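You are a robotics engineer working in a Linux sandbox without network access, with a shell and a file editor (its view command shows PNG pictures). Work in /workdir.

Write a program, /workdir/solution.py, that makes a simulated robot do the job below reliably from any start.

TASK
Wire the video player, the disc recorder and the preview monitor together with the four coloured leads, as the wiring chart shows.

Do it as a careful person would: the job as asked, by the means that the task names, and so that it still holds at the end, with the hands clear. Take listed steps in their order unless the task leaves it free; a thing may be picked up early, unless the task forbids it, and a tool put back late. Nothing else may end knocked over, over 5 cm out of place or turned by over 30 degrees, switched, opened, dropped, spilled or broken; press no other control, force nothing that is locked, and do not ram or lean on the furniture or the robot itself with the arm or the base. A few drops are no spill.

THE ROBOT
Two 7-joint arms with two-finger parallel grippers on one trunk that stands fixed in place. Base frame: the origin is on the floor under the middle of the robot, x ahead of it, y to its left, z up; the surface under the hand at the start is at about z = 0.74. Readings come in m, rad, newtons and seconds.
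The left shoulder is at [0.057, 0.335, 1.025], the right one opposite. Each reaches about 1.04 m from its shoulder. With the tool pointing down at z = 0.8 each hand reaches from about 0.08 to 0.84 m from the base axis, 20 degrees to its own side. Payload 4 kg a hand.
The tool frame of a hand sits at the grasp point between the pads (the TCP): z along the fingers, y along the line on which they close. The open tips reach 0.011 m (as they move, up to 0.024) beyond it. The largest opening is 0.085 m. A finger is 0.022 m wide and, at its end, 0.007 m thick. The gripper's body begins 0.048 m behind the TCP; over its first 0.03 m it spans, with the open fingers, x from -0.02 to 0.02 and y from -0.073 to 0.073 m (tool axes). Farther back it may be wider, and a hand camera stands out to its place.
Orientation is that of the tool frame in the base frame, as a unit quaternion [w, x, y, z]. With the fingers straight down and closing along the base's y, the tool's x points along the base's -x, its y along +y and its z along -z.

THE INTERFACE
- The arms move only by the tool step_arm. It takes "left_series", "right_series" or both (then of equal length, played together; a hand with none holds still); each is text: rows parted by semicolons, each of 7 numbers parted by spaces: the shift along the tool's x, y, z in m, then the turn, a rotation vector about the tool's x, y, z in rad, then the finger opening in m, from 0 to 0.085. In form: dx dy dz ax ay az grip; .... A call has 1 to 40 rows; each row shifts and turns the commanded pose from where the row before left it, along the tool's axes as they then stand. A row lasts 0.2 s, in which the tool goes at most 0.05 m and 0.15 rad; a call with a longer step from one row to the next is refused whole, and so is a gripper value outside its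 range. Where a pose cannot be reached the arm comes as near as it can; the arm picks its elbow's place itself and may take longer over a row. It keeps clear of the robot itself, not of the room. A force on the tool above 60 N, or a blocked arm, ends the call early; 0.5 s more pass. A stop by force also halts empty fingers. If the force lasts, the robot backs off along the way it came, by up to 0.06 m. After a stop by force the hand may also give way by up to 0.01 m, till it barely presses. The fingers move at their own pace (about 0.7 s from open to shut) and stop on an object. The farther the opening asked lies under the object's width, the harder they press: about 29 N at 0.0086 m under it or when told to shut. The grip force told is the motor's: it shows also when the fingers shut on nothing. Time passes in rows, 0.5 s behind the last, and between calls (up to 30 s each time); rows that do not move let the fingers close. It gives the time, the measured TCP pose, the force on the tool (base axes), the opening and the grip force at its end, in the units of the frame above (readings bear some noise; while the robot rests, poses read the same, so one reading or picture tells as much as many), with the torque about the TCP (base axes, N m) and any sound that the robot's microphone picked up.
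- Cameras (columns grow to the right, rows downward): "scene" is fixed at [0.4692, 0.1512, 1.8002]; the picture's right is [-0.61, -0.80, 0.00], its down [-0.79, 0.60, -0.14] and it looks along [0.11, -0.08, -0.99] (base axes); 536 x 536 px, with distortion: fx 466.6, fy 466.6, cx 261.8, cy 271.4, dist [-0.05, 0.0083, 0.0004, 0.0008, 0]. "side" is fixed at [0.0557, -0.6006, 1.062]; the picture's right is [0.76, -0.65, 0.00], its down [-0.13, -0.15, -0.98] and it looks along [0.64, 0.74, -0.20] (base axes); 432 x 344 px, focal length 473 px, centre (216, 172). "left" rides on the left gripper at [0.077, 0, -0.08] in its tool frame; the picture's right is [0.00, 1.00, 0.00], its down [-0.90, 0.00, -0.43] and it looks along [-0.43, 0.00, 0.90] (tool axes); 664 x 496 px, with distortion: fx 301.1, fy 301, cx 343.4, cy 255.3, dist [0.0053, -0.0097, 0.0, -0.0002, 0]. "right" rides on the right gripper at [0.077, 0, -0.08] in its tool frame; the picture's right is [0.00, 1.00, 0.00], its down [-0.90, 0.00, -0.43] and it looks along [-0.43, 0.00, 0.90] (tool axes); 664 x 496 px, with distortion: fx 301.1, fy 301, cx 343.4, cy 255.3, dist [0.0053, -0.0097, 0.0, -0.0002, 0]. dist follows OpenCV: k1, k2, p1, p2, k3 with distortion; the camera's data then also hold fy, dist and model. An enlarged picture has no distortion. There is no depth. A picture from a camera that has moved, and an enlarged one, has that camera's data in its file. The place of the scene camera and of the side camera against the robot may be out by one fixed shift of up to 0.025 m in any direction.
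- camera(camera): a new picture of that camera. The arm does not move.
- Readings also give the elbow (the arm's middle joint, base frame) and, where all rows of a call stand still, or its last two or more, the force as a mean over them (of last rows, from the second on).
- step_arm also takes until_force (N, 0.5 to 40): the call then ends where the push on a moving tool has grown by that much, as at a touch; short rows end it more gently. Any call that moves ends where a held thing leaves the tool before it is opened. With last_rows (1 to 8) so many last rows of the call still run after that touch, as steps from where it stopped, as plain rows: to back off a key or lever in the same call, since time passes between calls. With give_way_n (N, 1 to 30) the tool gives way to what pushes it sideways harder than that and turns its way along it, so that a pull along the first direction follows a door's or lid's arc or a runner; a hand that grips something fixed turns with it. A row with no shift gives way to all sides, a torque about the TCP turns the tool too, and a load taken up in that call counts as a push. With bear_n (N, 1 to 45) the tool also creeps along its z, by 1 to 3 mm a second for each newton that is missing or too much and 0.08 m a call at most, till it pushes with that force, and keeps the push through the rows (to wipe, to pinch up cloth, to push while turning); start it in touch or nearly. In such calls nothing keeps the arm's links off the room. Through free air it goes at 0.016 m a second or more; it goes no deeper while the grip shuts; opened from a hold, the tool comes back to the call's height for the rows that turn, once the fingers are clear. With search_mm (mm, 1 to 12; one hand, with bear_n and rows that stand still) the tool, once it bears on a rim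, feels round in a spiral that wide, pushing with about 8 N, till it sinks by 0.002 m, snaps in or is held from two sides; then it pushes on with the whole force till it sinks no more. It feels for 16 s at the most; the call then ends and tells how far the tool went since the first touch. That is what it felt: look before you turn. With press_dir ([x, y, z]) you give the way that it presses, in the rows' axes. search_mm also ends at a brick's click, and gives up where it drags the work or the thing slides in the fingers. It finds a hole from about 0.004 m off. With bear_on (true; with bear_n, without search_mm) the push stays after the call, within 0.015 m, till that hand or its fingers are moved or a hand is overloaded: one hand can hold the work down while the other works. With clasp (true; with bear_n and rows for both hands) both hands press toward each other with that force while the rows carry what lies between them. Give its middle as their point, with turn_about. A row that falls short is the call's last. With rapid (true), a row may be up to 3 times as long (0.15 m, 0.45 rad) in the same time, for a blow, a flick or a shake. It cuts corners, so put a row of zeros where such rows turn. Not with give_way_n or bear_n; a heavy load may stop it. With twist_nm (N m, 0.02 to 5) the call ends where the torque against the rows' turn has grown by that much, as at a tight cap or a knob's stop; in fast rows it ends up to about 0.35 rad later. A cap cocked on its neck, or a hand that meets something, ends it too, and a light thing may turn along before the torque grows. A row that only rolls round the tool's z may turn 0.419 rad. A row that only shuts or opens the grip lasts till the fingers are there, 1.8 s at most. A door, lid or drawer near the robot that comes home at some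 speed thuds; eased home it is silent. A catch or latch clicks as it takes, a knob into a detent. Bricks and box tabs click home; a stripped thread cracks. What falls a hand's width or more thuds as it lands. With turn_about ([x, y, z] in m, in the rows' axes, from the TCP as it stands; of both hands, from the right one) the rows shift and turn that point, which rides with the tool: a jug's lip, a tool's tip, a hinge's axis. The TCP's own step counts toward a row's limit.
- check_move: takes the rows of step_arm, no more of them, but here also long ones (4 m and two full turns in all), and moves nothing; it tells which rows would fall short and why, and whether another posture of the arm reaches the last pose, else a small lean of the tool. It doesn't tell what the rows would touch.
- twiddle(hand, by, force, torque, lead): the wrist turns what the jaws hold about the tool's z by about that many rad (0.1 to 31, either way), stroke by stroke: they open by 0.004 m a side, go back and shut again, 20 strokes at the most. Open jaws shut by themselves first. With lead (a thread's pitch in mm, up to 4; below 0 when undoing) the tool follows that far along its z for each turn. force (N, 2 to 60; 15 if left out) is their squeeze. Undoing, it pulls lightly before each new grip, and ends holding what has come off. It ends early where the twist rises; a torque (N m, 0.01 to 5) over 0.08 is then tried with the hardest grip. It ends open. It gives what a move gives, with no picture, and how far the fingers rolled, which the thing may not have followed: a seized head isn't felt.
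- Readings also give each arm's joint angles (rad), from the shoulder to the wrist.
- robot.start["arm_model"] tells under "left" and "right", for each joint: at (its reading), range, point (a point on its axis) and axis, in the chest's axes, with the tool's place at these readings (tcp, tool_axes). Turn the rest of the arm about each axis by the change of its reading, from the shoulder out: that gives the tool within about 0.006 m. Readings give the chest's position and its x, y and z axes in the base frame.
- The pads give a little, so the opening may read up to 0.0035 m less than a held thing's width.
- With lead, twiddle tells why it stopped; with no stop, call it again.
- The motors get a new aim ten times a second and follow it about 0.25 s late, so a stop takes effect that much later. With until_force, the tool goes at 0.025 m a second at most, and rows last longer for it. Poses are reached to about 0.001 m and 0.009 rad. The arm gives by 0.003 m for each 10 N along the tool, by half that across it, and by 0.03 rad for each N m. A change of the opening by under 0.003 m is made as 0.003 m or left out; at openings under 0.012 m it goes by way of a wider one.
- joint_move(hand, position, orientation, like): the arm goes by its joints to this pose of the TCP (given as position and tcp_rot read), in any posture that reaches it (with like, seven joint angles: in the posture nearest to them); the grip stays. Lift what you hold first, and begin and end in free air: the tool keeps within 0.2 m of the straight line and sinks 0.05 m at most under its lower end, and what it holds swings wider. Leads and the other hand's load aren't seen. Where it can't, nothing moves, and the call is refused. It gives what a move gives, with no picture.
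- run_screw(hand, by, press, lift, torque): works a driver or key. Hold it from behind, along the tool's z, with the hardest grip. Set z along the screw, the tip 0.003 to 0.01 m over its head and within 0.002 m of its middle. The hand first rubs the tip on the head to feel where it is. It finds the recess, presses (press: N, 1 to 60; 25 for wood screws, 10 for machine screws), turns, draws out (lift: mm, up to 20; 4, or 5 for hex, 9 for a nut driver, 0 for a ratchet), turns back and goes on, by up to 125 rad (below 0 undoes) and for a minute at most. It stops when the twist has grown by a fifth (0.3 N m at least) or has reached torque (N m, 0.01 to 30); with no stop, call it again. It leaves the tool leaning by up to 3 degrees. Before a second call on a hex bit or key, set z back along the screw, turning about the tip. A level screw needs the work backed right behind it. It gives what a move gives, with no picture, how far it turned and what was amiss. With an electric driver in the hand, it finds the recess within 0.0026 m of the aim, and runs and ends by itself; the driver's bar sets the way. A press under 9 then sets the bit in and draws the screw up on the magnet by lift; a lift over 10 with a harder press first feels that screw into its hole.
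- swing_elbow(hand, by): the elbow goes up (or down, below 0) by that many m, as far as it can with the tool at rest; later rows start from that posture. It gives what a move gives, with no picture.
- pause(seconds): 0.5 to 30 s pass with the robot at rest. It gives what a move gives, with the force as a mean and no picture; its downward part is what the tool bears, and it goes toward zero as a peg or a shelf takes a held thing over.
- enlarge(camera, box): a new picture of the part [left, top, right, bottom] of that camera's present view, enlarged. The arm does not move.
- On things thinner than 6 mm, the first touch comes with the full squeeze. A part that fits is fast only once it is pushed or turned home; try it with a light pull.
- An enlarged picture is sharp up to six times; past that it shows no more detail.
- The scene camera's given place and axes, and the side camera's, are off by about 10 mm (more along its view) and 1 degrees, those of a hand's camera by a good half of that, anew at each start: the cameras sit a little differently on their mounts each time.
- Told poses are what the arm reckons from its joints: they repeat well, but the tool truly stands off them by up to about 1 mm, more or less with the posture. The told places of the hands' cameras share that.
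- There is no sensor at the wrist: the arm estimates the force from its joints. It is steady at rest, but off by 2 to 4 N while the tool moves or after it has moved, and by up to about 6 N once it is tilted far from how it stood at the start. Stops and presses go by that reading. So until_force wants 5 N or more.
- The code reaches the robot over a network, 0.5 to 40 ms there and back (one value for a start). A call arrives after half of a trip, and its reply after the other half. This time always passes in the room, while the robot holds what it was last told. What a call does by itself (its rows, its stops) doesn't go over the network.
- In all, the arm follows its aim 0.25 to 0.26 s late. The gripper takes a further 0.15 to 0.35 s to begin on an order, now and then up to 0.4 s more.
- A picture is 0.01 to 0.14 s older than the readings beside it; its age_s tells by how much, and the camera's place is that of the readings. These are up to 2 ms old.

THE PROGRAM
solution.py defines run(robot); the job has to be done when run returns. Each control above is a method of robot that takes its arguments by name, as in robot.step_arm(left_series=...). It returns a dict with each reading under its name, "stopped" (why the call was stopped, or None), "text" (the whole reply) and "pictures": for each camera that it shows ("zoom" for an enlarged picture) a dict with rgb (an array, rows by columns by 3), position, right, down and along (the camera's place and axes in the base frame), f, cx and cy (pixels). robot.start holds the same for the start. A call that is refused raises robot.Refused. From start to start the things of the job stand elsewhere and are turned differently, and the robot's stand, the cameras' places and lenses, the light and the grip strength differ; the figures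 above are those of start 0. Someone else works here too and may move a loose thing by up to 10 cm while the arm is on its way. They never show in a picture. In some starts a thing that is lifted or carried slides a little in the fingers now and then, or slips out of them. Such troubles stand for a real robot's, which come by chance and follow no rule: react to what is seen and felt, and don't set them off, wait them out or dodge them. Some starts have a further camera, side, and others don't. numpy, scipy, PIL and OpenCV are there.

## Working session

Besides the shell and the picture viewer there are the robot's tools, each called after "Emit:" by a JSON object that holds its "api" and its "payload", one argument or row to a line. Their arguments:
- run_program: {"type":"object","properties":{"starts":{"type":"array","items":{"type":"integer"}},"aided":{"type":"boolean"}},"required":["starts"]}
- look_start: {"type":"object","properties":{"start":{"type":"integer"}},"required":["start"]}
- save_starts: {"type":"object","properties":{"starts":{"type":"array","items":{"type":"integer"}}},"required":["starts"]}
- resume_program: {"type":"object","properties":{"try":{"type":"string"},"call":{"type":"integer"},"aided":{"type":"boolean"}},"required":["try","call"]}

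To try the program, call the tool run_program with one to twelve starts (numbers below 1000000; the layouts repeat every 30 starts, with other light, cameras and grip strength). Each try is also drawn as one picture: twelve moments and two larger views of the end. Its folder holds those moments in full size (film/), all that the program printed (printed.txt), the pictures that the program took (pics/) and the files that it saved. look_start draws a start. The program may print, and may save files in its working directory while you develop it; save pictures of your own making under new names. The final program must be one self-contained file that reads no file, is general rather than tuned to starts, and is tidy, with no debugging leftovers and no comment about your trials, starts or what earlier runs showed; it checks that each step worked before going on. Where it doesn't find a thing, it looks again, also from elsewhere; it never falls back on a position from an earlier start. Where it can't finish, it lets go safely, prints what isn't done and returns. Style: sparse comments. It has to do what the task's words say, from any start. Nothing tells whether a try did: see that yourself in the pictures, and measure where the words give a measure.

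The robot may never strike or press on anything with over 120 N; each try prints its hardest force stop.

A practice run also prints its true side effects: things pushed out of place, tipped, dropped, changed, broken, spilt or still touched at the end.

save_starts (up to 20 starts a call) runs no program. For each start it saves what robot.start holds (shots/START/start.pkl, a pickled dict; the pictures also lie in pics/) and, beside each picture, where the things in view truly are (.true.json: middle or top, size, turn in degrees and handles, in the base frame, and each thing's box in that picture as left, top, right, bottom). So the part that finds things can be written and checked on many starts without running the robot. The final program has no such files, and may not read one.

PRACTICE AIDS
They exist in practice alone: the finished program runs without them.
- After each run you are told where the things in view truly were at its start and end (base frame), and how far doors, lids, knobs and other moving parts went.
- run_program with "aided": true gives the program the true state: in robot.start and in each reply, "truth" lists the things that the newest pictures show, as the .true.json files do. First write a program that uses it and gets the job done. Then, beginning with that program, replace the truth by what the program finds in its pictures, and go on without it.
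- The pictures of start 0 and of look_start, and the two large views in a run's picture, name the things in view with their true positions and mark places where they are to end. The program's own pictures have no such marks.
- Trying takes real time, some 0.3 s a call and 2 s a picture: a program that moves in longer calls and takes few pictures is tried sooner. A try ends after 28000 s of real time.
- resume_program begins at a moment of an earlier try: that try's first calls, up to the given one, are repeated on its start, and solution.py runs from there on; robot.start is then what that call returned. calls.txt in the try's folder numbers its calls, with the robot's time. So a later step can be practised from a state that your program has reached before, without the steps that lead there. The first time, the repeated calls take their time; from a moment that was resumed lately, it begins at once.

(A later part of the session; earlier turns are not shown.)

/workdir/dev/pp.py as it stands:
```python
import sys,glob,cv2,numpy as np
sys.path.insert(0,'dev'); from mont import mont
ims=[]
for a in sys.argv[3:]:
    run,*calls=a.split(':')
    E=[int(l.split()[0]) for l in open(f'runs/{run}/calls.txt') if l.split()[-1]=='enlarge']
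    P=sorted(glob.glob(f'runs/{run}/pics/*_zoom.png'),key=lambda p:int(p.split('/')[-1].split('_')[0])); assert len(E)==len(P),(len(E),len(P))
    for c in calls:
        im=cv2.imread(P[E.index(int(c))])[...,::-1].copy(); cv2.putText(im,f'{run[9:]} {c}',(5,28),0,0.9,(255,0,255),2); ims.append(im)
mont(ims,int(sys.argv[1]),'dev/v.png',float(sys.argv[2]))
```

View /workdir/dev/v1.png

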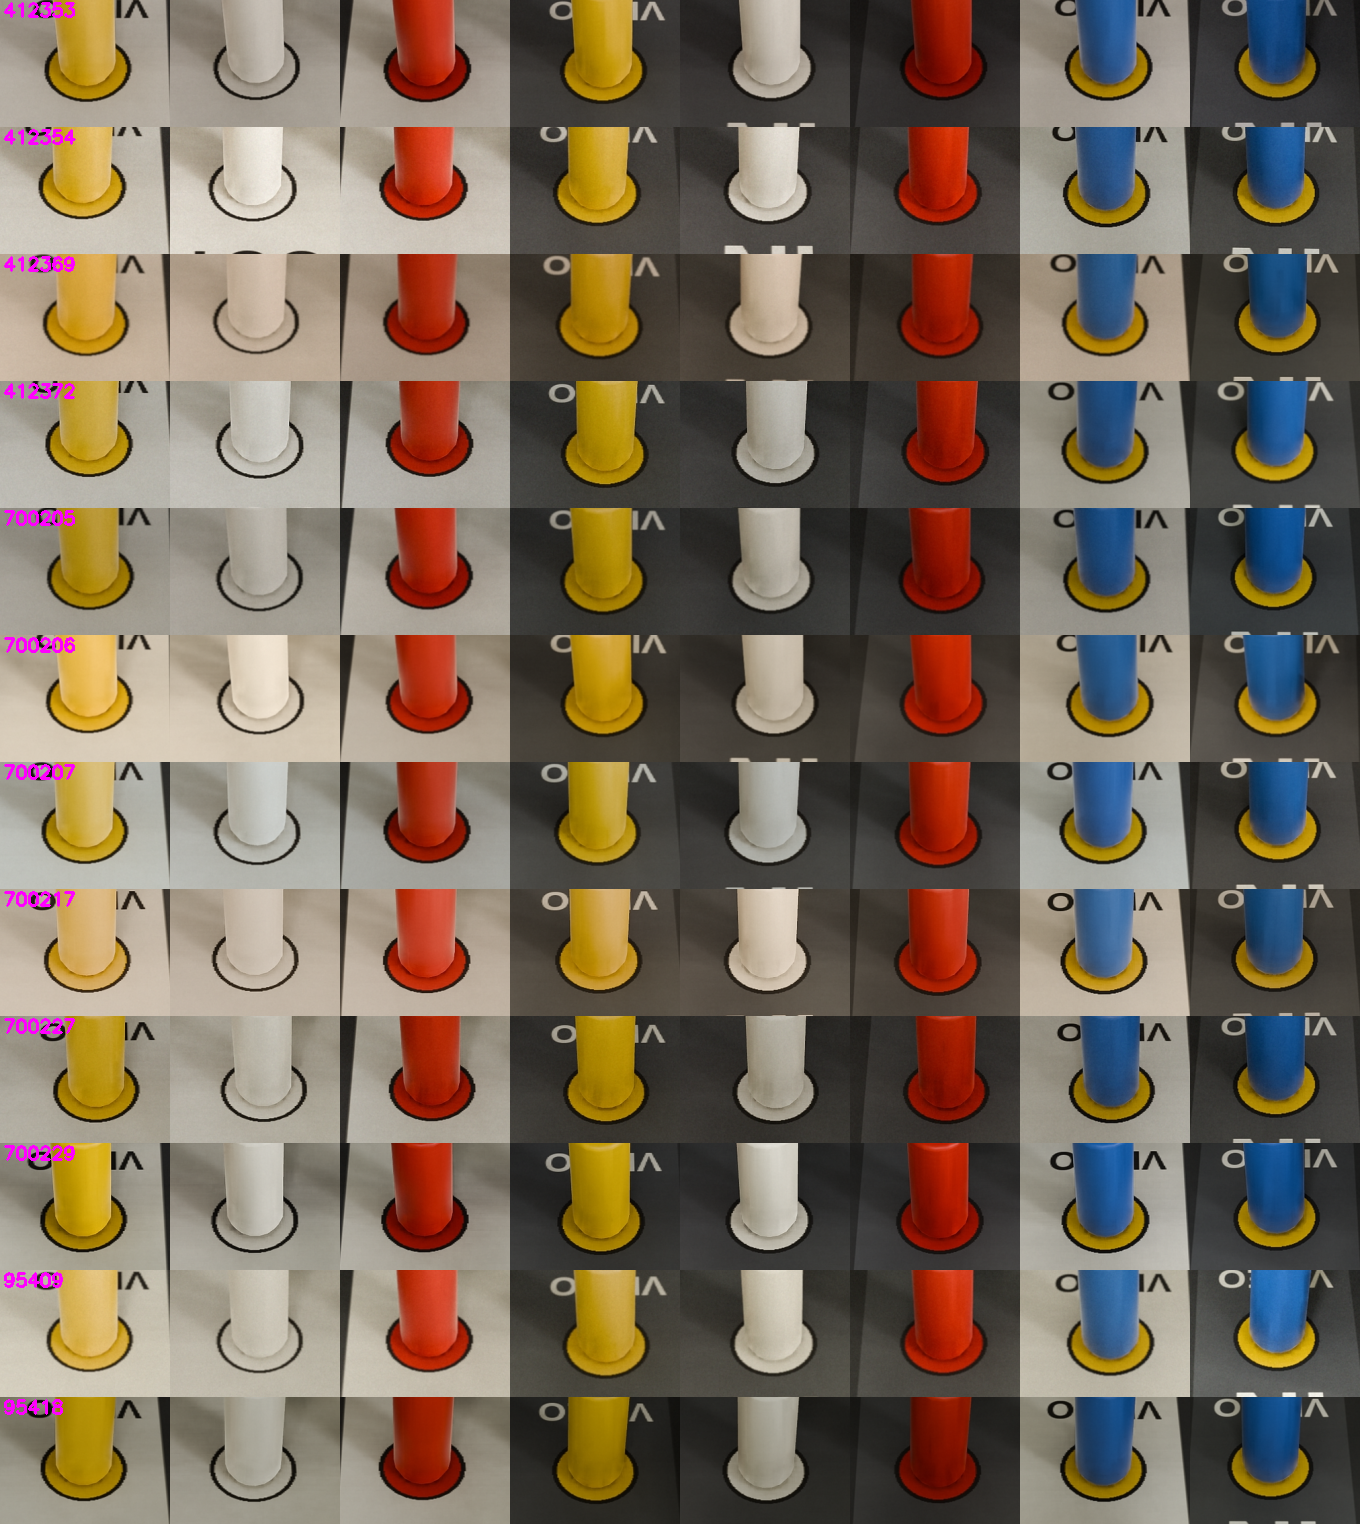

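```bash
cd /workdir; python dev/pp.py 4 0.55 037_start700205:205:208:211:229 037_start700227:335:338:360:385; sed -n '338,360p' runs/037_start700227/calls.txt | awk '{printf "%s ", $2}'
```

```text
444.8 445.8 446.7 448.1 448.8 450.1 450.9 451.6 453.3 455.1 456.8 458.5 460.3 462.0 463.7 465.5 466.2 467.1 468.3 469.8 469.9 471.0 471.0 
```

View /workdir/dev/v.png

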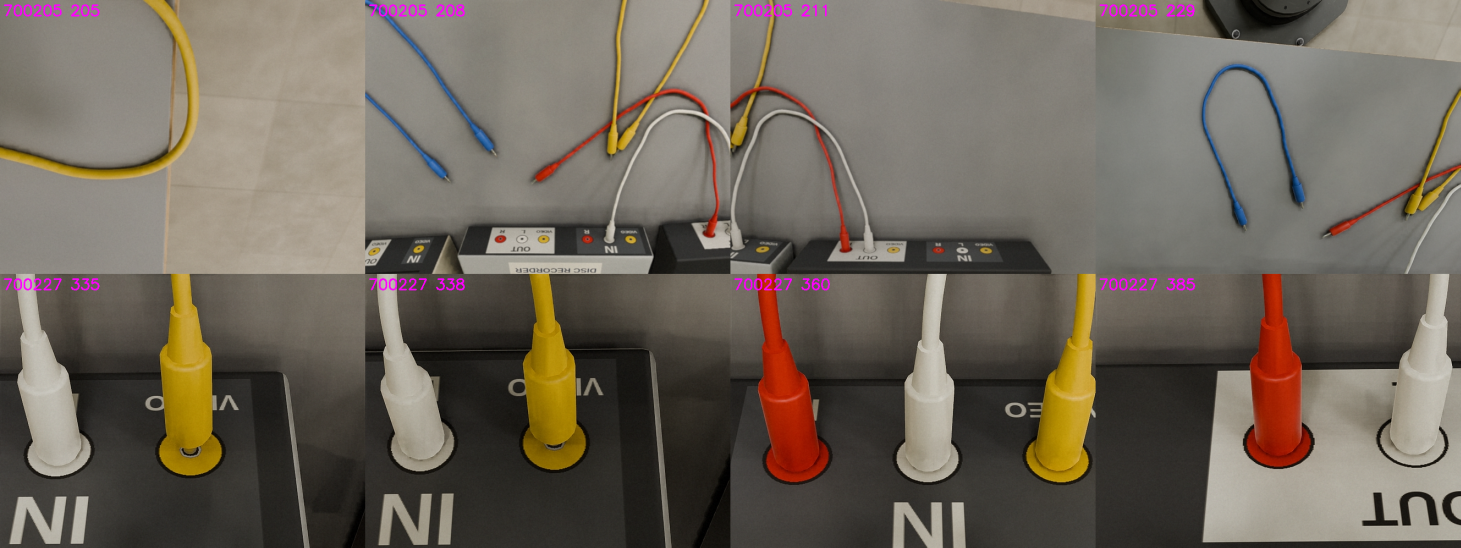

